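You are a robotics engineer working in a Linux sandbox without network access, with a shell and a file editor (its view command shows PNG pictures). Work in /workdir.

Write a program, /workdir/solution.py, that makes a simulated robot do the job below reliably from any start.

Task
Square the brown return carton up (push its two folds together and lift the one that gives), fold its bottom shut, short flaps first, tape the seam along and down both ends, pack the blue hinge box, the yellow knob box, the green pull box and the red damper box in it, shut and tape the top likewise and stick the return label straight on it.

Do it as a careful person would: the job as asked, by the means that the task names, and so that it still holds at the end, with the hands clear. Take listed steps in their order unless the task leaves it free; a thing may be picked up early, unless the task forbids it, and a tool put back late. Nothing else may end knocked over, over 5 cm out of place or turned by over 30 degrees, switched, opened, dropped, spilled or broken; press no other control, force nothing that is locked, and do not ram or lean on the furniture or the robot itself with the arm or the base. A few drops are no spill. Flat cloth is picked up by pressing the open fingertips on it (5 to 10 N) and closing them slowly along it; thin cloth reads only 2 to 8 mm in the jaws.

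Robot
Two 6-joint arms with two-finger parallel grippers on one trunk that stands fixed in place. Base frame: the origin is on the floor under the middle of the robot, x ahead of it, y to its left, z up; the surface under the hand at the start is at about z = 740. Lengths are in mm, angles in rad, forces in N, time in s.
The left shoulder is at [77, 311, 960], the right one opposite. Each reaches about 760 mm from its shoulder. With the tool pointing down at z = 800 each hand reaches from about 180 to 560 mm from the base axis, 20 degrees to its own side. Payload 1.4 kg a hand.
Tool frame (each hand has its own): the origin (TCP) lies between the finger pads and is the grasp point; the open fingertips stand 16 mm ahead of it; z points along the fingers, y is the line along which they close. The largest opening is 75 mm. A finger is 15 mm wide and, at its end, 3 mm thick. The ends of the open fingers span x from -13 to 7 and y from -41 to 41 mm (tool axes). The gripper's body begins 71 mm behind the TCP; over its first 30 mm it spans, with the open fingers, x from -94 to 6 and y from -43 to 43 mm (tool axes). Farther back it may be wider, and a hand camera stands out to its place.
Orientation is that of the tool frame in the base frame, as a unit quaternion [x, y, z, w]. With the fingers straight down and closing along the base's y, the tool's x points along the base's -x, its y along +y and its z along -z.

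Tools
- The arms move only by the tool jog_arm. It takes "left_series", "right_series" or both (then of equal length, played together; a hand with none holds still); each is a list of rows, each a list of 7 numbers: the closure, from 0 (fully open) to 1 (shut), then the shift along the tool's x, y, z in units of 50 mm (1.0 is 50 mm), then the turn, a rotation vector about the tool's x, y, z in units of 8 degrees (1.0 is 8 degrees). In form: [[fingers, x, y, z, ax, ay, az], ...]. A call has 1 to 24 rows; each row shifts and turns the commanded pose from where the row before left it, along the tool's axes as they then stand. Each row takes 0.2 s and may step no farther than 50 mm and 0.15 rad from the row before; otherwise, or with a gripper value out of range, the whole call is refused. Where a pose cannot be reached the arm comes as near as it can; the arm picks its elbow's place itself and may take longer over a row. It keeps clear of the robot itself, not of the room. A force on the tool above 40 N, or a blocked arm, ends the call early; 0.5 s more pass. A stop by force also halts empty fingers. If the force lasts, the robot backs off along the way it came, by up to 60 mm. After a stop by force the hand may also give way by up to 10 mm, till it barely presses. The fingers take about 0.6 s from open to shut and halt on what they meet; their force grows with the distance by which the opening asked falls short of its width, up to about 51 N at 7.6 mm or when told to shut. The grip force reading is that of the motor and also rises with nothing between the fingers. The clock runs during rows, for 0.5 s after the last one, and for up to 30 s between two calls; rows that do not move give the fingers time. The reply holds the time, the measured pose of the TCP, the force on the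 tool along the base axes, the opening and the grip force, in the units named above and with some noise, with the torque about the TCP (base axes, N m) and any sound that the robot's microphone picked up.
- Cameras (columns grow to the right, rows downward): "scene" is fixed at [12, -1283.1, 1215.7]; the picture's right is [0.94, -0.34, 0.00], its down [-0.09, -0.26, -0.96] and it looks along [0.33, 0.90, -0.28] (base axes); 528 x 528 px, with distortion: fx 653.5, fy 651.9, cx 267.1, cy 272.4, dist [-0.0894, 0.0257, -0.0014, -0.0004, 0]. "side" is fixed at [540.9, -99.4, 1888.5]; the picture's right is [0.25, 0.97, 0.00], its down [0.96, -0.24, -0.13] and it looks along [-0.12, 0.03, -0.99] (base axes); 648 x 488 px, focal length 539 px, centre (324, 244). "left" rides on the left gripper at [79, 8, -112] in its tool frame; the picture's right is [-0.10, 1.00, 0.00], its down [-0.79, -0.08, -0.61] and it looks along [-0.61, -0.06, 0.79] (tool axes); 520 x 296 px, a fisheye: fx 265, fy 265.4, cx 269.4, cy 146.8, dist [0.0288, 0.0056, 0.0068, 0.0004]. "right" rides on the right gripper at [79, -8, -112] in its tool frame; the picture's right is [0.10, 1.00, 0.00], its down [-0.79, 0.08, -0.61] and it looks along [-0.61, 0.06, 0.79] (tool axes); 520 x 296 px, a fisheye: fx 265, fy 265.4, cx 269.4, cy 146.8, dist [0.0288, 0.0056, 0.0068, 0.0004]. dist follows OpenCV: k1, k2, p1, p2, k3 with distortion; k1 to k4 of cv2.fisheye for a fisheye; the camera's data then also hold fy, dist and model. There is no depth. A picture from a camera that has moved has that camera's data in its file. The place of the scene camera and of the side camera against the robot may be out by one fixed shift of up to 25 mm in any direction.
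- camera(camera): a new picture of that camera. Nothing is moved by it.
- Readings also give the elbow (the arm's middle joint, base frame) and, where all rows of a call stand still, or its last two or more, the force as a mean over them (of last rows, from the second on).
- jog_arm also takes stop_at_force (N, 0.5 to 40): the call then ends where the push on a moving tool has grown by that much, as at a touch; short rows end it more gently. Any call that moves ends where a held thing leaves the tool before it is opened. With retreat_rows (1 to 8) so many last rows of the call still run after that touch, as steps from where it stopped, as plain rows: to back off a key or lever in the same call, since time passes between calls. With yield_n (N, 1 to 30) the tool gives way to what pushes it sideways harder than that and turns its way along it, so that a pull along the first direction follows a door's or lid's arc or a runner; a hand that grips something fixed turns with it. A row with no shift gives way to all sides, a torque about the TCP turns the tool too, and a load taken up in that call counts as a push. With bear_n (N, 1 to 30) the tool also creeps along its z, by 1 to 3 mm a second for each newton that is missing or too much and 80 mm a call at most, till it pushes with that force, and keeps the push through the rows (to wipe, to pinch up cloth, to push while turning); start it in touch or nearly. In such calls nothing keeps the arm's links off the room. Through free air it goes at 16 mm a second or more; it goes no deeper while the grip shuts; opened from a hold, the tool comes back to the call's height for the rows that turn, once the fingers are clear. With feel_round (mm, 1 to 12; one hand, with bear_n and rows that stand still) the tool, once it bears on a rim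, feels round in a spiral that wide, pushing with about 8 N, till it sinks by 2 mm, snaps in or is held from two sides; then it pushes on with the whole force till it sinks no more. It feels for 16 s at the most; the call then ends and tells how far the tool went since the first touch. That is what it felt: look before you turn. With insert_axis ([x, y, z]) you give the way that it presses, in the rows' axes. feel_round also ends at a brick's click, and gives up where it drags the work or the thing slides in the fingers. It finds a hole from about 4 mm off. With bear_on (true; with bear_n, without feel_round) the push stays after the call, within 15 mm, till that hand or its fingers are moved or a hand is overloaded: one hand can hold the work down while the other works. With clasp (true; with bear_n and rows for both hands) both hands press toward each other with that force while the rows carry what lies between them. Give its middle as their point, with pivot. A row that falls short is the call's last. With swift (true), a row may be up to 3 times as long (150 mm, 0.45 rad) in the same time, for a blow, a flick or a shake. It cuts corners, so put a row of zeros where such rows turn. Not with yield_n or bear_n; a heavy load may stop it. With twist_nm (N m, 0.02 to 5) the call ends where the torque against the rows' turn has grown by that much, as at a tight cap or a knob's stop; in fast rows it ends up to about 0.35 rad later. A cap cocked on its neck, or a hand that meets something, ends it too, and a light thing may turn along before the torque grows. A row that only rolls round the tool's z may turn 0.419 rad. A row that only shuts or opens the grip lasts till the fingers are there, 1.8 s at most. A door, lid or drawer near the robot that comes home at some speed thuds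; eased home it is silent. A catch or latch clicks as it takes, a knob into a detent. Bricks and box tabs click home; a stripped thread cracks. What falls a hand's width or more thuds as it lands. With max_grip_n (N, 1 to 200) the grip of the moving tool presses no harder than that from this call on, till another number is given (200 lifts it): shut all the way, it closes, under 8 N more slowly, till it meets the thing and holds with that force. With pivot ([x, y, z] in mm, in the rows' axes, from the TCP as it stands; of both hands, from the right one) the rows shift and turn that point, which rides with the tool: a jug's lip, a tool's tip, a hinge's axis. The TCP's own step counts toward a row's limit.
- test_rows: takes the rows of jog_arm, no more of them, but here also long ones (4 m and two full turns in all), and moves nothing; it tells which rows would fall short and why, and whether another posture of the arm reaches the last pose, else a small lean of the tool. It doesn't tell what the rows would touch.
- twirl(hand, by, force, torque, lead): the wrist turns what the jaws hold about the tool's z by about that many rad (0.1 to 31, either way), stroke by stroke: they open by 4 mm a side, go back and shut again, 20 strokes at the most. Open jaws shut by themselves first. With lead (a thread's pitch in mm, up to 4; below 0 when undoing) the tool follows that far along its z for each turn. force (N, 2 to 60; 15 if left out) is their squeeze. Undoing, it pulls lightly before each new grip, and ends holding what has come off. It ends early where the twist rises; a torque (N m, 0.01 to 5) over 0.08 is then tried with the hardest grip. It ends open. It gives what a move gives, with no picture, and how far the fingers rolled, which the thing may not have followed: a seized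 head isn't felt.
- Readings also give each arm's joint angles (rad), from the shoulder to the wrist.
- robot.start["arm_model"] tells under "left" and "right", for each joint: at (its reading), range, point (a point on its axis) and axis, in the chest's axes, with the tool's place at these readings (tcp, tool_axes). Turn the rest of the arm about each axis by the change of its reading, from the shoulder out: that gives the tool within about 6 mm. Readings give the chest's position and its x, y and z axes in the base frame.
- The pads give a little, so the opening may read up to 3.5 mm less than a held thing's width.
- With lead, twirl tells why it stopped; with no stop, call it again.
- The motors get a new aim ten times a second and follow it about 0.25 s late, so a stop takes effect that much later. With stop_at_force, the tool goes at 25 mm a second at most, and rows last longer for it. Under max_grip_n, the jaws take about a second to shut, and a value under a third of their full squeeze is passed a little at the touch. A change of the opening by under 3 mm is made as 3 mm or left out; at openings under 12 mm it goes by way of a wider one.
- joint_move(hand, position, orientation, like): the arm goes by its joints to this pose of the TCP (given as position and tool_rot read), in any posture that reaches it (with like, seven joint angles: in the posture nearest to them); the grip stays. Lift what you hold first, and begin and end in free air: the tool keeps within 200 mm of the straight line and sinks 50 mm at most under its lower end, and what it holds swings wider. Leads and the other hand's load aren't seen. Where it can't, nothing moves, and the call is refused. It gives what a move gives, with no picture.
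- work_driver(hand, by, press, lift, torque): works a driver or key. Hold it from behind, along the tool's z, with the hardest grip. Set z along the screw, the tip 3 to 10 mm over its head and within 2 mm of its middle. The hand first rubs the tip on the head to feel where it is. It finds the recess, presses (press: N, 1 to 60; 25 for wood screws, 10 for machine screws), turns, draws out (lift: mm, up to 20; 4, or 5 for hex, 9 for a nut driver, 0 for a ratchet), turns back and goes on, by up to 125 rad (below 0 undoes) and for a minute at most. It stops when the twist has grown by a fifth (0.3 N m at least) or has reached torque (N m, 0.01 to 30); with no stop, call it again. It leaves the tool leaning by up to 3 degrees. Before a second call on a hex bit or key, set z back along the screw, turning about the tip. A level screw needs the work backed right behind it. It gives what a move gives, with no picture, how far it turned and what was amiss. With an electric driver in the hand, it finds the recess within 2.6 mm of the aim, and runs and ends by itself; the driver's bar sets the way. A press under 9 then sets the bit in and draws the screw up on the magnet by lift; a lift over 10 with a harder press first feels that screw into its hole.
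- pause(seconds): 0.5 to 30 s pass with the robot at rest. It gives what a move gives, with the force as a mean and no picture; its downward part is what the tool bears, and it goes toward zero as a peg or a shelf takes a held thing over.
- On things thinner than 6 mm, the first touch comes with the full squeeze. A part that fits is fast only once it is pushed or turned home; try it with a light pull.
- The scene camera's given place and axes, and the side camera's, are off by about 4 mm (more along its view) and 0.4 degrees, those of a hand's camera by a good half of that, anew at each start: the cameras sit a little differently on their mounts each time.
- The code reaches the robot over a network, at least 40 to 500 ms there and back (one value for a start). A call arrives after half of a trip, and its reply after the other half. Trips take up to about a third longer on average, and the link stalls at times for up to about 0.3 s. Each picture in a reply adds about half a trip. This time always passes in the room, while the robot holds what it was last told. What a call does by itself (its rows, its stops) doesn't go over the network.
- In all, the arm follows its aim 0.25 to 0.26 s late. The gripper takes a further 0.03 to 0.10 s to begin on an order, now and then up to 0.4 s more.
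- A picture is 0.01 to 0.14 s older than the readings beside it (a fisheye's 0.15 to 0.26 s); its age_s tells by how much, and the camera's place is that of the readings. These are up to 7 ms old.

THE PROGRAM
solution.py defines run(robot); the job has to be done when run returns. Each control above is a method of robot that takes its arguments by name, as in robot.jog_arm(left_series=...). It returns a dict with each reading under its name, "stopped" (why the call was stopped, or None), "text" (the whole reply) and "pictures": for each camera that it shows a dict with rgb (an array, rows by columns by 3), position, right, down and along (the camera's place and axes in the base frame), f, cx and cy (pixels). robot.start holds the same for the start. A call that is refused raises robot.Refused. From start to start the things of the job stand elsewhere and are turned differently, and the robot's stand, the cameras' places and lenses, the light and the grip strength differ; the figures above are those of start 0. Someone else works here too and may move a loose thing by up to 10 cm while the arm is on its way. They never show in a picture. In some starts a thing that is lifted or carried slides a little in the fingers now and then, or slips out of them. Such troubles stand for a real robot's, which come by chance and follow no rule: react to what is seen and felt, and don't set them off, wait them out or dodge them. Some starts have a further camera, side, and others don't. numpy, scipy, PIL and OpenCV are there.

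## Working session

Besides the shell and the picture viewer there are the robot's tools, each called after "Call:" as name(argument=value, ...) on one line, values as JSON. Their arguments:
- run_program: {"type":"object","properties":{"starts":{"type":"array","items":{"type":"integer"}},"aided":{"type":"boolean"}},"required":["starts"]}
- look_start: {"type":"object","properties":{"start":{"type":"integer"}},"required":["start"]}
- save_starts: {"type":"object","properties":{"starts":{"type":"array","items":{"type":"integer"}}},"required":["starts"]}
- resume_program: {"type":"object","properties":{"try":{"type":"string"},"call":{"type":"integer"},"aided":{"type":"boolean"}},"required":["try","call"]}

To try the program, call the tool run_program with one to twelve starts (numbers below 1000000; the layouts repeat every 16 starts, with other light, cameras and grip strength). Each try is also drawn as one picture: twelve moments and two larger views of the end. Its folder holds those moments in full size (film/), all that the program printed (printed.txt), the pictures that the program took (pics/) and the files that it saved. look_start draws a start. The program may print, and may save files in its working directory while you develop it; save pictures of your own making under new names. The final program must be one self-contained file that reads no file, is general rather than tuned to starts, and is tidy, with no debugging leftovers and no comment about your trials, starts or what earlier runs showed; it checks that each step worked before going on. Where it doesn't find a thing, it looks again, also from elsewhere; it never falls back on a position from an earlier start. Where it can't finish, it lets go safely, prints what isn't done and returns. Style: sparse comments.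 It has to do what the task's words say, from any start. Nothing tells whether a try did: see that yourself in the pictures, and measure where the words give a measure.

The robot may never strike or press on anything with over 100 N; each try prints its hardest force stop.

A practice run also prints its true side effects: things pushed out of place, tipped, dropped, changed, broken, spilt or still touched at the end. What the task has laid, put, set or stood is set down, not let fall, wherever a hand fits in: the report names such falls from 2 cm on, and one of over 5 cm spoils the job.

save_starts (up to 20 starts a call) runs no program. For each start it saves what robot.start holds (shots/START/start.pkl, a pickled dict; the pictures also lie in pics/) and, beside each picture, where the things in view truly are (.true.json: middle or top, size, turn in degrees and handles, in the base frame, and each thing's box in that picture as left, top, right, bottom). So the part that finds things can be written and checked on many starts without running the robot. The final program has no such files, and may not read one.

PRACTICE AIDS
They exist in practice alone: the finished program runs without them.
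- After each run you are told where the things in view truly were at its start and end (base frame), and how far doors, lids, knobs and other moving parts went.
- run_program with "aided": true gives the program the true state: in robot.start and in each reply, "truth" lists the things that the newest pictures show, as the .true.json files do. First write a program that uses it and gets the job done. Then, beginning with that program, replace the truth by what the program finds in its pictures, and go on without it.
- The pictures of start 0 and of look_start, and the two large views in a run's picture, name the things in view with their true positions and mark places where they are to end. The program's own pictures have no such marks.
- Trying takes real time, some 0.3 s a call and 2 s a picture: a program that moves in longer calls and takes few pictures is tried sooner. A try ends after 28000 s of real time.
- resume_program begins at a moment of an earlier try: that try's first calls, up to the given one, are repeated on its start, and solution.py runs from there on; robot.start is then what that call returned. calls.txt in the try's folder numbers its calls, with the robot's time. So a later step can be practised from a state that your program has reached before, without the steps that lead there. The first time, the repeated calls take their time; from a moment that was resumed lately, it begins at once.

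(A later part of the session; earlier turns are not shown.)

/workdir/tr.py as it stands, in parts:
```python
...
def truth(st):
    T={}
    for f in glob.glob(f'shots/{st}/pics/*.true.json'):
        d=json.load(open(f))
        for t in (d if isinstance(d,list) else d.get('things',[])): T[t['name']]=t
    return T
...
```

```bash
cd /workdir; for f in flaplib.py gunlib.py fliplib.py exp_square.py exp_over.py exp_stand.py exp_long.py exp_tape1.py exp_tape2.py exp_flip2.py; do echo "#### $f"; cat $f; done
```

```text
#### flaplib.py
from lib import *
def box(b):
    f,k=A(*b.T['carton']['centre']),A(*b.T['back wall']['centre']); m=(f+k)/2
    yaw=(b.T['carton']['yaw']+180)%180-90
    return A(m[0],m[1],m[2]+50.5),yaw
def short(m,yaw,h,t,r=58,o=0,f=0,lean=35):
    s=1 if h=='left' else -1; C=turn(Z,yaw); a=rad(t)
    u=A(0,-s*np.sin(a),np.cos(a)); n=A(0,s*np.cos(a),np.sin(a))
    R=down(yaw-s*90,lean); P=m+C@(A(0,s*110,-3.5)+r*u+(3.5+o)*n)
    return (P-R@A(0,0,15),R,-f*C@n)
def long(m,yaw,h,t,r=58,o=0,f=0,lean=45,y=0):
    s=1 if h=='left' else -1; C=turn(Z,yaw); a=rad(t)
    u=A(-s*np.sin(a),0,np.cos(a)); n=A(s*np.cos(a),0,np.sin(a))
    R=down(yaw-s*90,lean); P=m+C@(A(s*75,s*y,0)+r*u+(3.5+o+4*np.cos(a))*n)
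    return (P-R@A(0,0,15),R,-f*C@n)
def roll(m,yaw,h,t,r=52,y=82,lean=60,back=0,tq=0):
    s=1 if h=='left' else -1; C=turn(Z,yaw); Q=C@turn(Y,-s*t); R=Q@down(-s*90,lean)
    return (m+C@A(s*75,s*y,0)+Q@A(s*1.75,0,r)-back*R@Z,R,np.r_[0,0,0,-s*tq*C@Y])
def hold(m,yaw,z,f=0,y=10,lean=45):
    C=turn(Z,yaw); R=down(yaw-90,lean); return (m+C@A(0,y,z)-R@A(4,0,16),R,-f*Z)
#### gunlib.py
from lib import *
ROLL=A(141,-50,0)
class Gun:
    def __init__(s,gx=-78,lam=15,rev=0): s.p=A(gx,-17,-7); s.R=down(180*rev,lam); s.load=(5.2,s.R.T@(A(-6,-10,0)-s.p))
    def lying(s,c,yaw): G=turn(Z,yaw); return (c+G@s.p,G@s.R)
    def at(s,P,az,al,F=(0,0,0)):
        """roller centre at P; nose points to azimuth az, al degrees down"""
        G=turn(Z,az)@turn(Y,al)@turn(X,90); r=G@(ROLL-s.p); F=A(*F)
        return (P-r,G@s.R,np.r_[F,np.cross(r,F)/1000])
    def roller(s,p,R): G=R@s.R.T; return p+G@(ROLL-s.p)
def sync(b,h):
    p,R=b.pose(h); b.jump(h,p+5*Z,R)
def take(b,g,lift=110):
    for i in range(4):
        b.tell('red tape gun'); t=b.T['red tape gun']; p,R=g.lying(A(*t['centre']),t['yaw'])
        b.go('right',(p+100*Z,R),g=.2); b.go('right',(p,R),v=15); b.grip('right',1); b.kin['right'].load=g.load
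        r=b.go('right',(p+lift*Z,R),v=15)
        if not r['stopped']: return p,R
        b.kin['right'].load=None; sync(b,'right')
def glide(b,g,m,yaw,path,bias,gain=.6,every=1):
    """path rows: y,z,alpha,press angle (0 = down, 90 = -y, -90 = +y),force"""
    C=turn(Z,yaw); k=b.kin['right']
    for i,(y,z,al,an,f) in enumerate(path):
        n=C@A(0,-np.sin(rad(an)),-np.cos(rad(an))); P=m+C@A(0,y,z+3.5)
        T=np.eye(3) if f==0 else np.array([C@X,np.cross(n,C@X)]); bias[:]=T.T@T@bias if i and f and 0 else bias
        b.quiet=True; r=b.play(dict(right=[(*g.at(P,yaw-90,al,f*n+bias),1)])); b.quiet=False
        p,R=b.pose('right'); at=g.roller(p,R); _,_,pts,ax=k.chain(b.qd['right']); Jv=np.cross(ax,at-pts); G=Jv.T@(Jv/STIFF[:,None])/1000
        bias+=gain*T.T@np.linalg.solve(T@G@T.T+.3*np.eye(len(T)),T@(P-at)); N=(R@g.R.T)[:,0]
        if i%every==0 or len(r)>27: b.say(b.n,'want',I([y,z]),'at',I(C.T@(at-m)-3.5*Z),'al',round(al),round(deg(np.arcsin(-N[2]))),'bias',C.T@bias,'F',I(r['right_wrist_force']))
def lerp(*rows,step=8):
    out=[]
    for a,c in zip(rows,rows[1:]):
        a,c=A(*a),A(*c); n=int(max(1,np.ceil(np.linalg.norm((c-a)[:2])/step),np.ceil(abs(c-a)[2]/3)))
        out+=[a+(c-a)*t for t in np.arange(1,n+1)/n]
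    return out
#### fliplib.py
from lib import *
def clamp(h, c, C, at, F=0, gap=0, kap=38, phi=23):
    """C: columns forward, left, up at the start of the flip; at=(forward, up) offset of the contact"""
    s = 1 if h == 'left' else -1; n = -s * Y; f = turn(Y, phi) @ X
    R = C @ frame(np.cos(rad(kap)) * n + np.sin(rad(kap)) * f, -f)
    P = c + C @ A(at[0], s * (113.5 + gap), at[1]); r = R @ A(6, 0, 16); w = F * C @ n
    return (P - r, R, np.r_[w, np.cross(r, w) / 1000])
def flip(b, c, C, at, c1, yaw1, h0, h1, F=8, n=12, cuts=(0,99)):
    P = {h: [] for h in b.g}; y0 = deg(np.arctan2(C[1, 0], C[0, 0]))
    for t in np.linspace(0, 1, n + 1):
        a = rad(90 * t); q = c + (c1 - c) * t; q[2] = 755 + h0 * np.cos(a) + h1 * np.sin(a)
        for h in P: P[h].append(clamp(h, q, turn(Z, y0 + (yaw1 - y0) * t) @ turn(Y, 90 * t), at, F))
    for h in P: P[h].append(clamp(h, A(*c1[:2], 740 + h1), turn(Z, yaw1) @ turn(Y, 90), at, F))
    for i,j in zip(cuts,cuts[1:]):
        b.both(P['left'][i:j], P['right'][i:j], v=12, w=5); b.tell(); b.look('scene')
def parts(b, *names):
    b.say('   ', {n: I(b.T[n]['centre']).tolist() for n in names if n in b.T})
def tip_pose(e, yaw, th, beta, side, y=0, depth=18, psi=0):
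    """e: pivot edge's middle on the table; th: pitch of the tube; beta: outward bend of the held flap"""
    C = turn(Z, yaw) @ turn(Y, th); Fl = C @ turn(Y, beta)
    P = e + C @ A(-177, y, 155) - Fl @ X * (76 - depth)
    return P, Fl @ turn(Z, psi) @ frame(X, side * Y)
#### exp_square.py
import sys; sys.path.insert(0,'/workdir')
from lib import *
def run(robot):
    b=Bot(robot,('015_start12',2),cal=12); b.tell()
    c,C=b.carton(); c[2]=740; yaw=b.T['carton']['yaw']
    W=lambda x,y,z:c+C@A(x,y,z)
    tip=lambda p,R,F=(0,0,0):(p-R@A(0,-3,15),R,C@A(*F))
    one=lambda p,R,F=(0,0,0):(p-R@A(0,-39,16),R,C@A(*F))
    RL=down(yaw,0,25)
    b.go('left',tip(W(75,-140,60),RL),tip(W(75,-140,5),RL),g=1); b.go('left',tip(W(75,-110,5),RL),tip(W(75,-120,5),RL),v=8); b.tell()
    c,C=b.carton(); c[2]=740; yaw=b.T['carton']['yaw']; RL=down(yaw,0,35)
    b.go('left',tip(W(0,-139,11),RL)); b.go('left',tip(W(0,-139,0),RL,(0,0,-2)),v=3)
    h=lambda:(b.pose('left')[0]+b.pose('left')[1]@A(0,-3,15))[2]-740
    z0=h(); b.say('z0',z0)
    b.go('left',tip(W(0,-139,z0+8),RL),tip(W(0,-136,z0+5),RL),v=3); b.say(h()-z0)
    b.go('left',tip(W(0,-119,z0+4.5),RL),v=3); b.say(h()-z0); b.tell(); b.look('left')
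    b.go('left',tip(W(0,-119,z0+3),RL,(0,0,-8)),v=3); b.say(h()-z0); b.tell(); b.look('left')
    c,C=b.carton(); c[2]=740; yaw=b.T['carton']['yaw']
    RR=down(yaw+90,0,42); y=-105
    b.go('right',one(W(280,y,50),RR),g=0); b.go('right',one(W(275,y,10),RR)); b.go('right',one(W(275,y,0),RR,(0,0,-1)),v=4)
    b.go('right',one(W(252,y,0),RR,(-1,0,-1)),v=4); b.tell()
    def arc(t):
        a=rad(t); r=150-10-12*min(1,t/50); return one(W(110+r*np.cos(a)+3*np.sin(a),y,r*np.sin(a)),RR,(-1.,0,2*np.cos(a)))
    t0=0
    for t in (15,30,50,70,90,105):
        b.go('right',*[arc(u) for u in np.linspace(t0,t,5)[1:]],v=8); b.tell(); t0=t
    b.go('right',one(W(110,y,128),RR),one(W(130,y,135),RR),v=8); b.tell(); b.wait(3); b.tell()
#### exp_over.py
import sys; sys.path.insert(0,'/workdir')
from fliplib import *
def run(robot):
    b=Bot(robot,('024_start12',31),cal=12); b.tell()
    c,C=b.carton(); c[2]=740; yaw=b.T['carton']['yaw']
    W=lambda x,y,z:c+C@A(x,y,z)
    one=lambda p,R,F=(0,0,0):(p-R@A(0,-39,16),R,C@A(*F))
    RR=down(yaw+90,0,42); y=-105
    def arc(t,o=3,f=0,y=y):
        a=rad(t); r=128; return one(W(110+r*np.cos(a)+o*np.sin(a),y,r*np.sin(a)-o*np.cos(a)),RR,(-f*np.sin(a),0,f*np.cos(a)))
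    p,R,w=b.cmd['left']; t=p+R@A(6,-3,15); R=turn(C@Y,-25)@R
    b.go('left',(t-R@A(6,-3,15),R,w),w=4); b.tell()
    b.go('right',*[arc(u,f=3) for u in np.linspace(105,135,6)],v=15); b.tell(); b.wait(20); b.tell()
    b.go('right',*[arc(u,o=8) for u in np.linspace(135,60,10)],one(W(230,y,130),RR),v=15); b.tell(); b.wait(5); b.tell()
    b.go('left',(t-R@A(6,-3,15),R),(t-R@A(6,-3,15)+5*Z,R),(p-25*C@Y+20*Z,R),(p-25*C@Y+C@A(-140,0,100),R),v=15); b.tell()
    K=turn(Z,yaw+90); m=W(0,0,78)+C@X*25; at=(0,37)
    b.both([clamp('left',m+60*Z,K,at,gap=40),clamp('left',m,K,at,gap=30)],[clamp('right',m+40*Z,K,at,gap=40),clamp('right',m,K,at,gap=35)],gl=.45,gr=.45); b.tell()
    b.both([clamp('left',m,K,at),clamp('left',m,K,at,6)],[clamp('right',m,K,at),clamp('right',m,K,at,6)],v=8); b.tell(); b.look('scene')
    flip(b,m,K,at,A(430,20,0),0,78,127); b.tell(); b.look('scene')
    m=A(430,20,867); K=turn(Y,90)
    b.both([clamp('left',m,K,at),clamp('left',m,K,at,gap=40)],[clamp('right',m,K,at),clamp('right',m,K,at,gap=40)],v=10); b.tell(); b.look('scene')
    parts(b,'carton','back wall','left wall','right wall')
#### exp_stand.py
import sys; sys.path.insert(0,'/workdir')
from fliplib import *
def run(robot):
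    b=Bot(robot,('033_start12',43),cal=12); b.tell()
    c,C=b.carton(); c[2]=740; yaw=b.T['carton']['yaw']+90
    e0=c+turn(Z,yaw)@X*127; e1=A(400-78,-20,740)
    def st(): b.tell(); parts(b,'left wall','right wall','back wall'); b.look('scene')
    at=lambda e,th,beta,yaw=0,depth=28:tip_pose(e,yaw,th,beta,-1,0,depth,35)
    p,R=at(e0,0,15,yaw)
    b.both([(A(300,420,950),down(0,10))],[b.cmd['right'][0]+A(-40,-30,30),(p-R@A(0,0,55),R)],gl=0,gr=.3)
    b.go('right',(p,R),v=10); b.grip('right',1); st()
    b.go('right',at(e0-40*X,20,8,yaw),at(e0-110*X,42,5,yaw),v=12,w=5); st()
    b.go('right',at(e0+A(-170,0,30),55,5),v=12,w=5); st()
    b.go('right',at(e1+A(10,0,30),65,5),v=12,w=5); st()
    b.go('right',at(e1+10*Z,75,0),at(e1+5*Z,85,0),v=10,w=4); st()
    b.go('right',at(e1,90,0),v=10,w=4); st()
    b.grip('right',.5); st()
    p,R=b.cmd['right'][:2]; b.go('right',(p-R@A(0,0,55),R),v=10); st()
#### exp_long.py
import sys; sys.path.insert(0,'/workdir')
from flaplib import *
from gunlib import *
def run(robot):
    b=Bot(robot,('043_start12',118),cal=12); b.tell()
    m,yaw=box(b); b.say(m,yaw); C=turn(Z,yaw)
    up=lambda w,d:(w[0]+A(*d),w[1])
    RO=lambda t,**k:roll(m,yaw,'left',t,y=78,r=48,lean=55,**k); pin=RO(0)[:2]
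    r=long(m,yaw,'right',0,o=15,y=-25)
    b.both([b.cmd['left'][0]+A(0,100,45),RO(0,back=70)],[b.cmd['right'][0]+A(0,-40,55),up(r,(0,-40,45)),r],gl=.5)
    b.go('left',pin,v=15); b.grip('left',1); b.tell()
    T=list(range(0,91,5)); f=lambda t:np.interp(t,[0,10,30,60],[0,7,7,5]); y=lambda t:np.interp(t,[50,90],[-25,-10])
    b.go('right',long(m,yaw,'right',0,y=-25,o=2))
    b.track(dict(left=[(*pin,-f(t)*np.cos(rad(t))*C@X) for t in T],right=[long(m,yaw,'right',t,f=f(t),y=y(t)) for t in T]),gain=.5); b.tell()
    b.both([pin],[long(m,yaw,'right',90,f=14,y=-10)]); b.tell()
    for T in ([0,10,20],[30,40,50],[60,70]):
        b.go('left',*[RO(t,tq=min(.45,t*.04)) for t in T],v=8,w=4); b.tell()
    b.grip('left',.8); b.go('left',RO(70,back=50),v=15); b.tell()
    m,yaw=box(b); l=long(m,yaw,'left',40,o=20,y=45)
    b.go('left',up(b.cmd['left'],(0,0,70)),up(l,(0,20,20)),l,g=1)
    b.go('left',*[long(m,yaw,'left',t,f=min(9,(t-40)*.25),y=45) for t in range(40,91,10)],v=8); b.tell()
    b.look('scene'); b.wait(15)
    b.both(*[[long(m,yaw,h,t,o=o,y=y) for t,o in((90,0),(75,0),(60,3),(40,20))] for h,y in (('left',45),('right',-10))],v=12); b.tell()
    b.both([b.cmd['left'][0]+A(0,120,20),(A(330,330,980),down(-20,20))],[b.cmd['right'][0]+A(0,-170,20),(A(420,-270,940),down(10,10))],gr=.2)
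    p,R=take(b,Gun(-66,10))
    p1=A(370,-300,p[2]); R1=down(-80,10)
    b.go('right',(p1+100*Z,R1),(p1+15*Z,R1),v=25); b.go('right',(p1-2*Z,R1),v=4); b.kin['right'].load=None; b.go('right',(p1,R1)); b.grip('right',.2); b.tell('red tape gun')
    b.go('right',(p1+110*Z,R1),(p1+110*Z,down(10,5)))
    take(b,Gun(-56,12,1)); b.tell('red tape gun'); b.look('scene')
#### exp_tape1.py
import sys; sys.path.insert(0,'/workdir')
from flaplib import *
from gunlib import *
def run(robot):
    b=Bot(robot,('047_start12',179),cal=12); b.tell('red tape gun')
    m,yaw=box(b); C=turn(Z,yaw); g=Gun(-56,12,1)
    b.go('left',hold(m,yaw,75,y=120),hold(m,yaw,65),g=.25)
    b.go('left',hold(m,yaw,40),hold(m,yaw,25,8),v=8); b.tell()
    b.go('left',hold(m,yaw,3.5,14),v=6,g=.5); b.go('left',hold(m,yaw,3.5,18)); b.tell()
    m,yaw=box(b); C=turn(Z,yaw)
    G=lambda y,z,al,fy=0,fz=0:g.at(m+C@A(0,y,z+3.5),yaw-90,al,C@A(0,fy,fz))
    def st(*c):
        b.tell('red tape gun'); b.say('   roller',I(C.T@(g.roller(*b.pose('right'))-m)),[k for k in b.T if 'tape' in k])
        for k in c: b.look(k)
    b.go('right',g.at(m+A(0,-400,-10),-90,20),G(-250,-55,70),G(-150,-55,85),v=30); st('scene')
    b.go('right',G(-125.5,-55,85),G(-125.5,-55,85,6),v=5); st()
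    b.go('right',G(-125.5,0,85,6),v=6); st()
    b.go('right',*[G(-113.5-12*np.cos(a),12*np.sin(a),80,6*np.cos(a),-10*np.sin(a)) for a in rad(A(30,60,90))],G(-80,12,70,0,-12),v=6); st('scene')
    b.go('left',hold(m,yaw,3.5),hold(m,yaw,40,y=60),hold(m,yaw,0,y=260)); 
    b.go('left',view('left',m+A(120,230,60),m+A(0,-60,0),off=14),g=0); st('left','scene')
    b.go('right',G(0,12,65,0,-12),v=6); st('left','scene')
#### exp_tape2.py
import sys; sys.path.insert(0,'/workdir')
from flaplib import *
from gunlib import *
def run(robot):
    b=Bot(robot,('048_start12',202),cal=12); b.tell('red tape gun')
    m,yaw=box(b); C=turn(Z,yaw); g=Gun(-56,12,1)
    b.jump('left',A(450,330,1000),down(-30,20)); b.jump('left',A(150,620,1150),down(60,60))
    def st(*c):
        b.tell('red tape gun')
        for k in c: b.look(k)
    bias=np.zeros(3); E=113.5
    def go(*rows,**k): glide(b,g,m,yaw,lerp(*rows,**k),bias,every=2); st('scene')
    go((-10,12,65,0,12),(60,12,45,0,9),(100,12,33,0,4))
    go((100,12,33,0,4),(E,12,33,0,1),(E+8,8,33,0,0),(E+11,0,33,0,0),(E+11,-20,33,90,1),step=5)
    go((E+11,-20,33,90,1),(E+11,-70,33,90,1.5))
    go((E+11,-70,33,90,1.5),(E+11,-75,45,90,1.5))
    go((E+11,-75,45,90,1.5),(E+18,-80,60,90,1.5))
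    go((E+18,-80,60,90,0),(E+40,-90,60,90,0))
    b.go('right',g.at(m+A(0,170,60),-90,50),g.at(m+A(0,-300,80),-90,50)); st('scene')
#### exp_flip2.py
import sys; sys.path.insert(0,'/workdir')
from flaplib import *
from fliplib import *
def run(robot):
    b=Bot(robot,('055_start12',279),cal=12); b.tell('red tape gun')
    m,yaw=box(b); C=turn(Z,yaw)
    o=A(m[0],m[1],740); F=7
    def tip(h,x,z,f=0,gap=0,fz=0):
        s=1 if h=='left' else -1; R=down(yaw-s*90,82); P=o+C@A(x,s*(113.5+gap),z); r=R@A(-8,0,15); w=C@A(0,-s*f,fz)
        return (P-r,R,np.r_[w,np.cross(r,w)/1000])
    mv=lambda pts,**k:b.both(*[[tip(h,*p) for p in pts] for h in ('left','right')],**k)
    px,pz=-48,145; r0=np.hypot(78.5-px,pz); a0=deg(np.arctan2(pz,px-78.5))
    mv([(px,pz,0,25)],gl=1,gr=1); mv([(px,pz,0,0),(px,pz,F,0)],v=6); b.tell(); b.look('left')
    def arc(e,t,fz=0): a=rad(a0-t); return (e+r0*np.cos(a),r0*np.sin(a),F,0,fz)
    mv([arc(78.5,t) for t in (3,6)],v=5); b.tell()
    mv([arc(78.5,t) for t in (10,16,22)],v=8); b.tell()
    mv([arc(-50,22)],v=15); b.tell(); b.look('scene')
    mv([arc(-50,t,-.7) for t in (30,38,46,54)],v=10); b.tell(); b.look('scene')
    mv([arc(-50,t,-.7) for t in (62,70,78,84,90)],v=10); b.tell(); b.look('scene')
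    x,z=arc(-50,90)[:2]; mv([(x,z,0,0),(x,z,0,30),(x,z+40,0,70)],v=10); b.tell(); b.look('scene')
    parts(b,'carton','back wall','left wall','right wall')
    c=(A(*b.T['carton']['centre'])+A(*b.T['back wall']['centre']))/2; c[2]=740
    l,r=[A(*b.T[k+' wall']['centre']) for k in ('left','right')]; yaw=deg(np.arctan2(*(l-r)[[1,0]]))-90; b.say(c,yaw)
    e0=c+turn(Z,yaw)@X*54; e1=A(430-78,-80,740)
    def st(): b.tell(); parts(b,'left wall','right wall','back wall','carton')
    at=lambda e,th,beta,yaw=0,depth=28:tip_pose(e,yaw,th,beta,-1,0,depth,35)
    e0=e0+0*X
    p,R=at(e0,0,0,yaw)
    b.both([b.cmd['left'][0]+A(-50,120,60),(A(300,420,950),down(0,10))],[b.cmd['right'][0]+A(-100,-10,60),(p-R@A(0,0,55),R)],gl=0,gr=.3)
    b.go('right',(p,R),v=10); b.grip('right',1); st(); b.look('scene')
    b.go('right',at(e0-40*X,20,0,yaw),at(e0-110*X,42,0,yaw),v=12,w=5); st()
    b.go('right',at(e1+A(10,0,30),60,0),v=12,w=5); st()
    b.go('right',at(e1+10*Z,75,0),at(e1+5*Z,85,0),at(e1,90,0),v=10,w=4); st(); b.look('scene')
    b.grip('right',.5)
    p,R=b.cmd['right'][:2]; b.go('right',(p-R@A(0,0,55),R),v=10); st(); b.look('scene')
```

```bash
cd /workdir; for f in cal.py cal3.py tr.py sheet.py crop.py ll lay.py; do echo "#### $f"; cat $f; done; ls runs | tail -5; ls runs/060_start12 shots/12 shots/12/pics
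```

```text
#### cal.py
from lib import *
import glob,sys
from scipy.optimize import least_squares
def rays(c, uv):
    u=(np.atleast_2d(uv)-[c['cx'],c['cy']])/[c['f'],c.get('fy',c['f'])]
    if c.get('model')=='fisheye':
        r=np.hypot(*u.T)+1e-9; t=r.copy(); k=c['dist']
        for _ in range(8): t=r/(1+k[0]*t**2+k[1]*t**4+k[2]*t**6+k[3]*t**8)
        return np.c_[u*(np.sin(t)/r)[:,None],np.cos(t)]
    if 'dist' in c: u=cv2.undistortPoints(u[:,None],np.eye(3),np.array(c['dist']))[:,0]
    d=np.c_[u,np.ones(len(u))]; return d/np.linalg.norm(d,axis=1)[:,None]
def axes(c): return Rot.from_matrix(np.array([c['right'],c['down'],c['along']]).T).as_matrix()
def load(run):
    S=[pickle.load(open(f,'rb')) for f in sorted(glob.glob(run+'/shot_*'))]
    M={}
    for h in ('left','right'):
        g=np.percentile([cv2.cvtColor(c['rgb'],cv2.COLOR_RGB2GRAY) for c in S if c['cam']==h],85,axis=0)
        M[h]=(cv2.dilate((g<110).astype(np.uint8),np.ones((11,11)))==0).astype(np.uint8)
    sift=cv2.SIFT_create(contrastThreshold=.02,enable_precise_upscale=True)
    for c in S:
        k,d=sift.detectAndCompute(cv2.cvtColor(c['rgb'],cv2.COLOR_RGB2GRAY),M.get(c['cam']))
        c['uv']=np.array([p.pt for p in k]); c['d']=np.sqrt(d/d.sum(1)[:,None]); c['ray']=rays(c,c['uv'])
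    pairs=[]
    for i,a in enumerate(S):
        for j,b in enumerate(S[:i]):
            D=a['d']@b['d'].T; o=np.argpartition(-D,1,axis=1)[:,:2]; n=np.arange(len(D)); d=2-2*D[n[:,None],o]
            ok=(d[:,0]<.6*d[:,1])&(D.argmax(0)[o[:,0]]==n)
            ia,ib=n[ok],o[ok,0]
            if len(ia)>=8: pairs.append(np.c_[np.full(len(ia),i),np.full(len(ia),j),a['ray'][ia],b['ray'][ib]])
    return S,np.vstack(pairs)
def epi(P,R,m):
    i,j=m[:,0].astype(int),m[:,1].astype(int)
    a=np.einsum('nij,nj->ni',R[i],m[:,2:5]); b=np.einsum('nij,nj->ni',R[j],m[:,5:8]); t=P[i]-P[j]
    ta,tb=np.cross(t,a),np.cross(t,b)
    return 265*(ta*b).sum(1)/np.sqrt((ta**2).sum(1)+(tb**2).sum(1))
def solve(fun,m,sig,scales=(20,10,5,2,1,.7,.5,.5,.5),x=None):
    x=np.zeros(len(sig)) if x is None else x
    for s in scales:
        r=epi(*fun(x*sig),m)
        Jm=np.array([(epi(*fun((x+1e-3*e)*sig),m)-r)/1e-3 for e in np.eye(len(x))]).T
        for _ in range(1):
            w=1/(1+(r/s)**2)**2/max(s,1)**2
            H=Jm.T@(Jm*w[:,None])+np.eye(len(x)); x=x-np.linalg.solve(H,Jm.T@(w*r)+x)
    r=epi(*fun(x*sig),m); print('inl',(abs(r)<1).mean().round(3),(abs(r)<3).mean().round(3),'med',np.median(abs(r)).round(3),len(m))
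    return x*sig,np.sqrt(np.diag(np.linalg.inv(H)))*sig
if __name__=='__main__':
    for run in sys.argv[1:]:
        S,m=load(run); s0=pickle.load(open(run+'/s0.pkl','rb'))
        print([int(((m[:,0]==i)|(m[:,1]==i)).sum()) for i in range(len(S))])
        pickle.dump((S,m,s0),open(run+'/cal.pkl','wb'))
#### cal3.py
from cal import *
import cal
np.set_printoptions(precision=2)
def prep(run):
    S,m,s0=pickle.load(open(run+'/cal.pkl','rb'))
    K={h:Kin(s0['arm_model'][h],np.array(s0['chest position'])) for h in ('left','right')}
    P0=np.array([c['position'] for c in S]); R0=np.array([axes(c) for c in S])
    JP=np.zeros((len(S),3,6)); JR=JP.copy(); Q=np.zeros((len(S),6)); G=Q.copy(); H=np.zeros(len(S),int); TR=np.tile(np.eye(3),(len(S),1,1))
    for i,c in enumerate(S):
        if c['cam'] in K:
            q=np.array(c['read'][c['cam']+'_joint angles'])[J]; p,R,pts,ax=K[c['cam']].chain(q); Q[i]=q; TR[i]=R
            JP[i]=np.cross(ax,P0[i]-pts).T; JR[i]=ax.T; H[i]=c['cam']=='right'
            com=[(pts[1]+pts[2])/2,(pts[2]+pts[3])/2,pts[4],p+R@A(-45,0,-100)]; ms=[1.4,1.0,.5,.9]; frm=[1,2,3,5]
            for j in range(6): G[i,j]=sum(np.cross(c_-pts[j],-9.81e-3*m_*Z)@ax[j] for c_,m_,f in zip(com,ms,frm) if f>=j)
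        else: H[i]=2+(c['cam']=='scene')
    return S,m,P0,R0,JP,JR,Q,G,H,TR
for run in sys.argv[1:]:
    S,m,P0,R0,JP,JR,Q,G,H,TR=prep(run)
    def poses(x,kind):
        P=P0.copy(); mt=x[:24].reshape(4,6); y=x[40:]; hh=np.minimum(H,1)
        dq=y[:12].reshape(2,6)[hh]+y[12:18]*G
        if kind=='gain': dq+=y[18:30].reshape(2,6)[hh]*(Q-Q[2:].mean(0))
        if kind=='play': dq+=y[18:30].reshape(2,6)[hh]*np.tanh(G/.05)
        if kind=='free': dq+=y[18:].reshape(-1,6)
        dq=rad(dq); poses.dq=dq
        P+=np.einsum('nij,nj->ni',JP,dq)+np.einsum('nij,nj->ni',TR,mt[H,:3]); W=np.einsum('nij,nj->ni',JR,dq)+np.einsum('nij,nj->ni',TR,rad(mt[H,3:]))
        return P,Rot.from_rotvec(W).as_matrix()@R0
    def res(x,kind,m):
        P,R=poses(x,kind); it=x[24:40].reshape(4,4); mm=m.copy()
        for col,s in ((0,slice(2,5)),(1,slice(5,8))):
            k=it[H[m[:,col].astype(int)]]; d=m[:,s]; t=np.arccos(d[:,2]); u=d[:,:2]*(t/np.sin(t))[:,None]
            u=u*(1+k[:,:1]/100+k[:,3:]/100*t[:,None]**2)+k[:,1:3]/265; t=np.hypot(*u.T); mm[:,s]=np.c_[u*(np.sin(t)/t)[:,None],np.cos(t)]
        return epi(P,R,mm)
    def sol(kind,m,sig,x,scales):
        for s in scales:
            r=res(x*sig,kind,m); Jm=np.array([(res((x+1e-3*e)*sig,kind,m)-r)/1e-3 for e in np.eye(len(x))]).T
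            w=1/(1+(r/s)**2)**2/max(s,1)**2; Hh=Jm.T@(Jm*w[:,None])+np.eye(len(x)); x=x-np.linalg.solve(Hh,Jm.T@(w*r)+x)
        return x
    base=np.r_[[2,2,2,.25,.25,.25]*2,[14,14,14,.4,.4,.4]*2,[1,2,2,1]*4,[2]*12,[.5]*6]
    x0=sol('flex',m[::3],base,np.zeros(len(base)),(20,10,5,2,1,1,1)); m=m[abs(res(x0*base,'flex',m))<2.5]
    for kind,ex in (('flex',[]),('gain',[2]*12),('play',[.5]*12),('free',[.3]*6*len(S))):
        sig=np.r_[base,ex]; x=sol(kind,m,sig,np.r_[x0,np.zeros(len(ex))],(1,.7,.7,.7))*sig
        print(run,kind,np.median(abs(res(x,kind,m))).round(3),x[40:52],x[52:58])
        if kind=='flex': print(x[:24].reshape(2,12),x[24:40])
        elif kind=='free': print(x[58:].reshape(-1,6)[2:].std(0))
        else: print(x[58:])
#### tr.py
from lib import *
import glob,warnings; warnings.simplefilter('ignore')
def truth(st):
    T={}
    for f in glob.glob(f'shots/{st}/pics/*.true.json'):
        d=json.load(open(f))
        for t in (d if isinstance(d,list) else d.get('things',[])): T[t['name']]=t
    return T
if __name__=='__main__':
  for st in range(16):
    T=truth(st); out=[]
    for n in ('blue hinge box','yellow knob box','green pull box','red damper box'):
        if n not in T: out.append('--'); continue
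        t=T[n]; c=A(*t['centre']); best=None
        for lean in (0,10,20,30,40,50,60):
            for side in (0,-10,10,-20,20):
              for yaw in (t['yaw'],t['yaw']+180):
                m=min(cik('left',c+Z*z,down(yaw,lean,side))[1] for z in (5,50))
                cost=lean+5*abs(side)
                if m>2 and (best is None or cost<best[0]): best=(cost,lean,side)
        az=deg(np.arctan2(c[1]-300,c[0]-60))
        out.append('(%d,%d) r%d d%d %s'%(c[0],c[1],np.hypot(c[0]-60,c[1]-300),(t['yaw']-az+90)%180-90,best and best[1:]))
    print(st,' | '.join(out), '| lab',I(T['return label']['centre'][:2]),T['return label']['yaw'])
#### sheet.py
import sys,glob,cv2,pickle,numpy as np
# sheet.py run cols scale [pattern...]
import os; os.path.exists("/workdir/v/a.png") and os.remove("/workdir/v/a.png")
run=sorted(glob.glob('/workdir/runs/'+sys.argv[1].replace('L','')+'*'))[-1]; cols=int(sys.argv[2]); sc=float(sys.argv[3])
fs=[]
for p in sys.argv[4:] or ['']:
    fs+=sorted(glob.glob(f'{run}/film/{p[1:]}*.png')) if p.startswith('f') else sorted(glob.glob(f'{run}/shot_*{p}*.pkl'))
ims=[]
for f in fs:
    im=cv2.imread(f) if f.endswith('png') else pickle.load(open(f,'rb'))['rgb'][:,:,::-1].copy()
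    im=cv2.resize(im,None,fx=sc,fy=sc,interpolation=cv2.INTER_CUBIC if sc>1 else cv2.INTER_AREA)
    cv2.putText(im,f.split('/')[-1].replace('shot_','')[:-4],(3,15),0,.5,(0,255,0),2); ims.append(im)
rows=[]
for i in range(0,len(ims),cols):
    r=ims[i:i+cols]; H=max(x.shape[0] for x in r)
    rows.append(np.hstack([np.pad(x,((0,H-x.shape[0]),(0,0),(0,0))) for x in r]))
W=max(r.shape[1] for r in rows)
cv2.imwrite('/workdir/v/a.png',np.vstack([np.pad(r,((0,0),(0,W-r.shape[1]),(0,0))) for r in rows]))
#### crop.py
import sys,glob,cv2,pickle,os,numpy as np
# crop.py run cols scale x0 y0 x1 y1 patterns
os.path.exists("/workdir/v/a.png") and os.remove("/workdir/v/a.png")
run=sorted(glob.glob('/workdir/runs/'+sys.argv[1].replace('L','')+'*'))[-1]; cols=int(sys.argv[2]); sc=float(sys.argv[3]); x0,y0,x1,y1=map(int,sys.argv[4:8])
ims=[]
for p in sys.argv[8:]:
  for f in sorted(glob.glob(f'{run}/shot_*{p}*.pkl')):
    im=pickle.load(open(f,'rb'))['rgb'][y0:y1,x0:x1,::-1]; im=(255*(im/255)**.65).astype('u1')
    im=cv2.resize(im,None,fx=sc,fy=sc,interpolation=cv2.INTER_CUBIC); cv2.putText(im,f.split('shot_')[1][:5],(3,15),0,.5,(0,255,0),1); ims.append(im)
while len(ims)%cols: ims.append(ims[0]*0)
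cv2.imwrite('/workdir/v/a.png',np.vstack([np.hstack(ims[i:i+cols]) for i in range(0,len(ims),cols)]))
#### ll
#!/bin/bash
cat $(ls -d /workdir/runs/$1* | tail -1)/log.txt | sed 's/  */ /g; s/\[ /[/g'
#### lay.py
from lib import *
os.path.exists('v/a.png') and os.remove('v/a.png')
ims=[]; sc=.3
for st in range(16):
    c=pickle.load(open(f'shots/{st}/start.pkl','rb'))['pictures']['side']
    v,u=np.mgrid[0:int(800*sc),0:int(1300*sc)]
    P=np.c_[(900-v/sc).ravel(),(650-u/sc).ravel(),np.full(u.size,745)]
    m=project(c,P).astype('f4').reshape(*u.shape,2)
    im=cv2.remap(c['rgb'][:,:,::-1].copy(),m[...,0],m[...,1],cv2.INTER_AREA)
    px=lambda x,y:(int((650-y)*sc),int((900-x)*sc))
    for y in (300,-300): cv2.circle(im,px(60,y),int(490*sc),(0,255,0),1)
    cv2.putText(im,str(st),(3,15),0,.5,(0,0,255),2); ims.append(im)
cv2.imwrite('v/a.png',np.vstack([np.hstack(ims[i:i+4]) for i in range(0,16,4)]))
056_start12
057_start12
058_start12
059_start12
060_start12
runs/060_start12:
calls.txt
film
film.png
log.txt
pics
printed.txt
s0.pkl
shot_204_side.pkl
shot_217_side.pkl
shot_221_side.pkl
shot_234_side.pkl
shot_238_side.pkl
shot_242_side.pkl
shot_244_side.pkl
shot_248_side.pkl
shot_250_side.pkl
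shot_254_side.pkl
shot_256_side.pkl
shot_260_side.pkl
shot_262_side.pkl
shot_266_side.pkl
shot_268_side.pkl
shot_272_side.pkl
solution.py
state.pkl

shots/12:
pics
start.pkl

shots/12/pics:
000_left.json
000_left.png
000_left.true.json
000_right.json
000_right.png
000_right.true.json
000_scene.json
000_scene.png
000_scene.true.json
000_side.json
000_side.png
000_side.true.json
```

View /workdir/start0/pics/000_side.png

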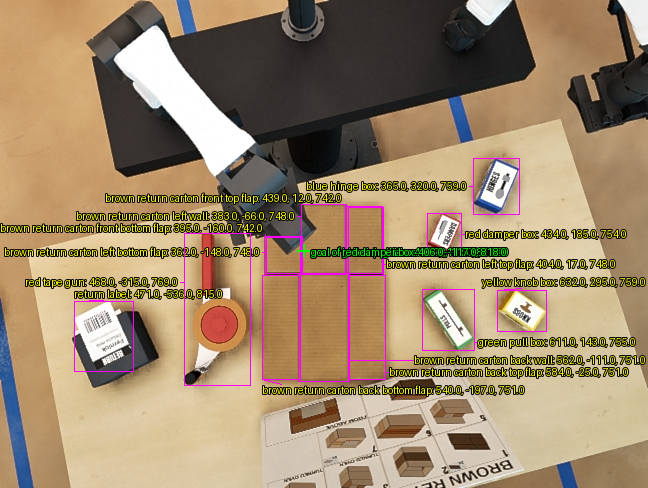

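View /workdir/start0/pics/000_scene.png

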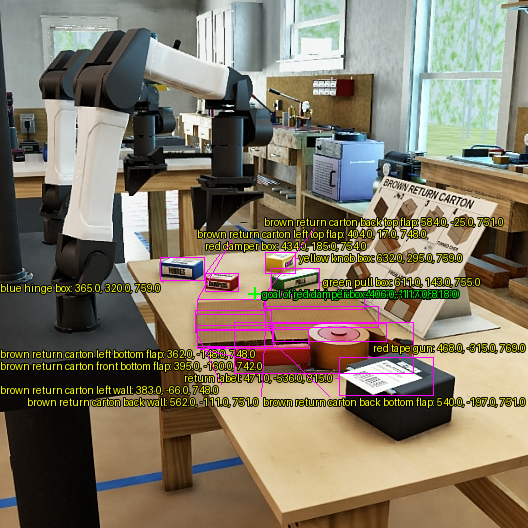

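```bash
cd /workdir; python3 lay.py; python3 - <<'E'
from tr import *
T=truth(12)
for k,v in T.items(): print({a:b for a,b in v.items() if a not in ('box',)})
E
python3 tr.py
```

```text
{'name': 'brown return carton', 'centre': [430.0, 133.0, 742.0], 'size': [220.0, 101.0, 4.0], 'yaw': -94.0, 'tilt': 0, 'foot_top_z': [740.0, 743.0]}
{'name': 'blue hinge box', 'centre': [457.0, 318.0, 759.0], 'size': [100.0, 55.0, 38.0], 'yaw': 5.0, 'tilt': 0, 'foot_top_z': [740.0, 778.0]}
{'name': 'brown return carton inside', 'top': [386.0, 137.0, 818.0], 'size': [208.0, 138.0], 'yaw': -94.0}
{'name': 'yellow knob box', 'centre': [555.0, 435.0, 759.0], 'size': [75.0, 50.0, 38.0], 'yaw': 135.0, 'tilt': 0, 'foot_top_z': [740.0, 778.0]}
{'name': 'green pull box', 'centre': [685.0, 58.0, 755.0], 'size': [125.0, 40.0, 30.0], 'yaw': -119.0, 'tilt': 0, 'foot_top_z': [740.0, 770.0]}
{'name': 'red damper box', 'centre': [673.0, 280.0, 754.0], 'size': [70.0, 45.0, 28.0], 'yaw': -76.0, 'tilt': 0, 'foot_top_z': [740.0, 768.0]}
{'name': 'return label', 'centre': [547.0, -405.0, 815.0], 'size': [76.0, 114.0, 0.0], 'yaw': -90.0, 'tilt': 0, 'foot_top_z': [814.0, 816.0]}
{'name': 'brown return carton back bottom flap', 'centre': [330.0, -9.0, 751.0], 'handles': [[297.0, -43.0, 751.0]], 'moves': 'turns', 'axis': [-0.08, -1.0, 0.0], 'pivot': [368.0, -12.0, 751.0], 'now': 0.0, 'shut_open': [90.0, 0.0]}
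{'name': 'brown return carton back wall', 'centre': [418.0, -16.0, 751.0], 'moves': 'turns', 'axis': [-1.0, 0.08, 0.0], 'pivot': [410.0, -126.0, 749.0], 'now': 178.0, 'shut_open': [90.0, 0.0]}
{'name': 'brown return carton left bottom flap', 'centre': [348.0, 175.0, 748.0], 'handles': [[317.0, 153.0, 749.0]], 'moves': 'turns', 'axis': [-0.08, -1.0, 0.03], 'pivot': [386.0, 172.0, 748.0], 'now': 0.0, 'shut_open': [90.0, 0.0]}
{'name': 'brown return carton left wall', 'centre': [433.0, 168.0, 748.0], 'moves': 'turns', 'axis': [-1.0, 0.08, 0.0], 'pivot': [427.0, 93.0, 749.0], 'now': 2.0, 'shut_open': [90.0, 0.0]}
{'name': 'brown return carton front bottom flap', 'centre': [341.0, 140.0, 742.0], 'handles': [[315.0, 178.0, 742.0]], 'moves': 'turns', 'axis': [0.08, 1.0, 0.0], 'pivot': [380.0, 137.0, 742.0], 'now': 0.0, 'shut_open': [90.0, 0.0]}
{'name': 'brown return carton back top flap', 'centre': [507.0, -23.0, 751.0], 'handles': [[537.0, -25.0, 751.0]], 'moves': 'turns', 'axis': [0.08, 1.0, 0.0], 'pivot': [469.0, -20.0, 751.0], 'now': 0.0, 'shut_open': [90.0, 0.0]}
{'name': 'brown return carton left top flap', 'centre': [517.0, 162.0, 748.0], 'handles': [[547.0, 159.0, 748.0]], 'moves': 'turns', 'axis': [0.08, 1.0, -0.03], 'pivot': [479.0, 165.0, 748.0], 'now': 0.0, 'shut_open': [90.0, 0.0]}
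{'name': 'brown return carton front top flap', 'centre': [519.0, 126.0, 742.0], 'handles': [[548.0, 124.0, 742.0]], 'moves': 'turns', 'axis': [-0.08, -1.0, 0.0], 'pivot': [480.0, 129.0, 742.0], 'now': 0.0, 'shut_open': [90.0, 0.0]}
{'name': 'red tape gun', 'centre': [545.0, -205.0, 769.0], 'size': [307.0, 125.0, 58.0], 'yaw': 24.0, 'tilt': 0, 'foot_top_z': [740.0, 798.0], 'handles': [[467.0, -259.0, 769.0]]}
0 (365,320) r305 d-42 (0, 0) | (632,295) r572 d40 (30, 0) | (611,143) r572 d34 (30, 0) | (434,185) r391 d-21 (0, 0) | lab [ 471 -536] -78.0
1 (502,345) r444 d58 (0, 0) | (750,413) r699 d87 None | (523,512) r509 d-72 (0, 0) | (682,186) r632 d-35 (50, 0) | lab [ 572 -398] -61.0
2 (693,468) r654 d41 (60, 0) | (566,566) r571 d-33 (30, 0) | (677,343) r618 d-10 (40, 0) | (432,487) r416 d-45 (0, 0) | lab [ 706 -369] -103.0
3 (374,375) r322 d9 (0, 0) | (459,564) r478 d46 (0, 0) | (540,372) r485 d-1 (10, 0) | (612,566) r612 d20 (40, 0) | lab [ 575 -305] -90.0
4 (480,389) r429 d0 (0, 0) | (427,554) r446 d68 (0, 0) | (358,419) r320 d87 (0, 0) | (560,535) r552 d26 (20, 0) | lab [ 431 -327] -81.0
5 (472,442) r435 d77 (0, 0) | (338,335) r280 d18 (0, 0) | (653,244) r595 d72 (40, -10) | (328,497) r332 d-69 (0, 0) | lab [ 412 -404] -74.0
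6 (695,253) r636 d-79 None | (387,462) r364 d-18 (0, 0) | (488,476) r462 d62 (0, 0) | (632,503) r606 d-12 (40, 0) | lab [ 472 -346] -71.0
7 (249,327) r190 d75 (0, 0) | (352,354) r296 d19 (0, 0) | (617,332) r557 d-50 (30, 0) | (488,337) r429 d-89 (0, 0) | lab [ 504 -416] -109.0
8 (233,290) r173 d34 (0, 0) | (366,355) r310 d-66 (0, 0) | (541,288) r481 d22 (0, 0) | (639,393) r586 d-62 (50, 0) | lab [ 466 -446] -100.0
9 (600,519) r582 d51 (40, 0) | (451,505) r441 d-31 (0, 0) | (532,364) r476 d19 (0, 0) | (316,469) r306 d79 (0, 0) | lab [ 445 -322] -108.0
10 (383,306) r323 d-68 (0, 0) | (424,434) r387 d9 (0, 0) | (517,305) r457 d-56 (0, 0) | (265,289) r205 d-58 (0, 0) | lab [ 461 -487] -78.0
11 (298,419) r266 d-73 (0, 0) | (240,539) r299 d-33 (0, 0) | (542,427) r498 d-12 (10, 0) | (452,587) r485 d-68 (0, 0) | lab [ 508 -347] -61.0
12 (457,318) r397 d2 (0, 0) | (555,435) r513 d-60 (0, 0) | (685,58) r670 d82 None | (673,280) r613 d-74 (0, -20) | lab [ 547 -405] -90.0
13 (349,321) r289 d50 (0, 0) | (324,516) r341 d-20 (0, 0) | (555,361) r498 d3 (10, 0) | (472,525) r469 d38 (0, 0) | lab [ 551 -436] -65.0
14 (371,365) r317 d-13 (0, 0) | (491,294) r431 d-61 (0, 0) | (617,329) r557 d-32 (20, 0) | (679,219) r624 d-72 (30, 20) | lab [ 680 -436] -89.0
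15 (363,513) r370 d43 (0, 0) | (456,558) r472 d67 (0, 0) | (642,350) r584 d3 (30, 0) | (511,418) r466 d71 (0, 0) | lab [ 525 -355] -90.0
```

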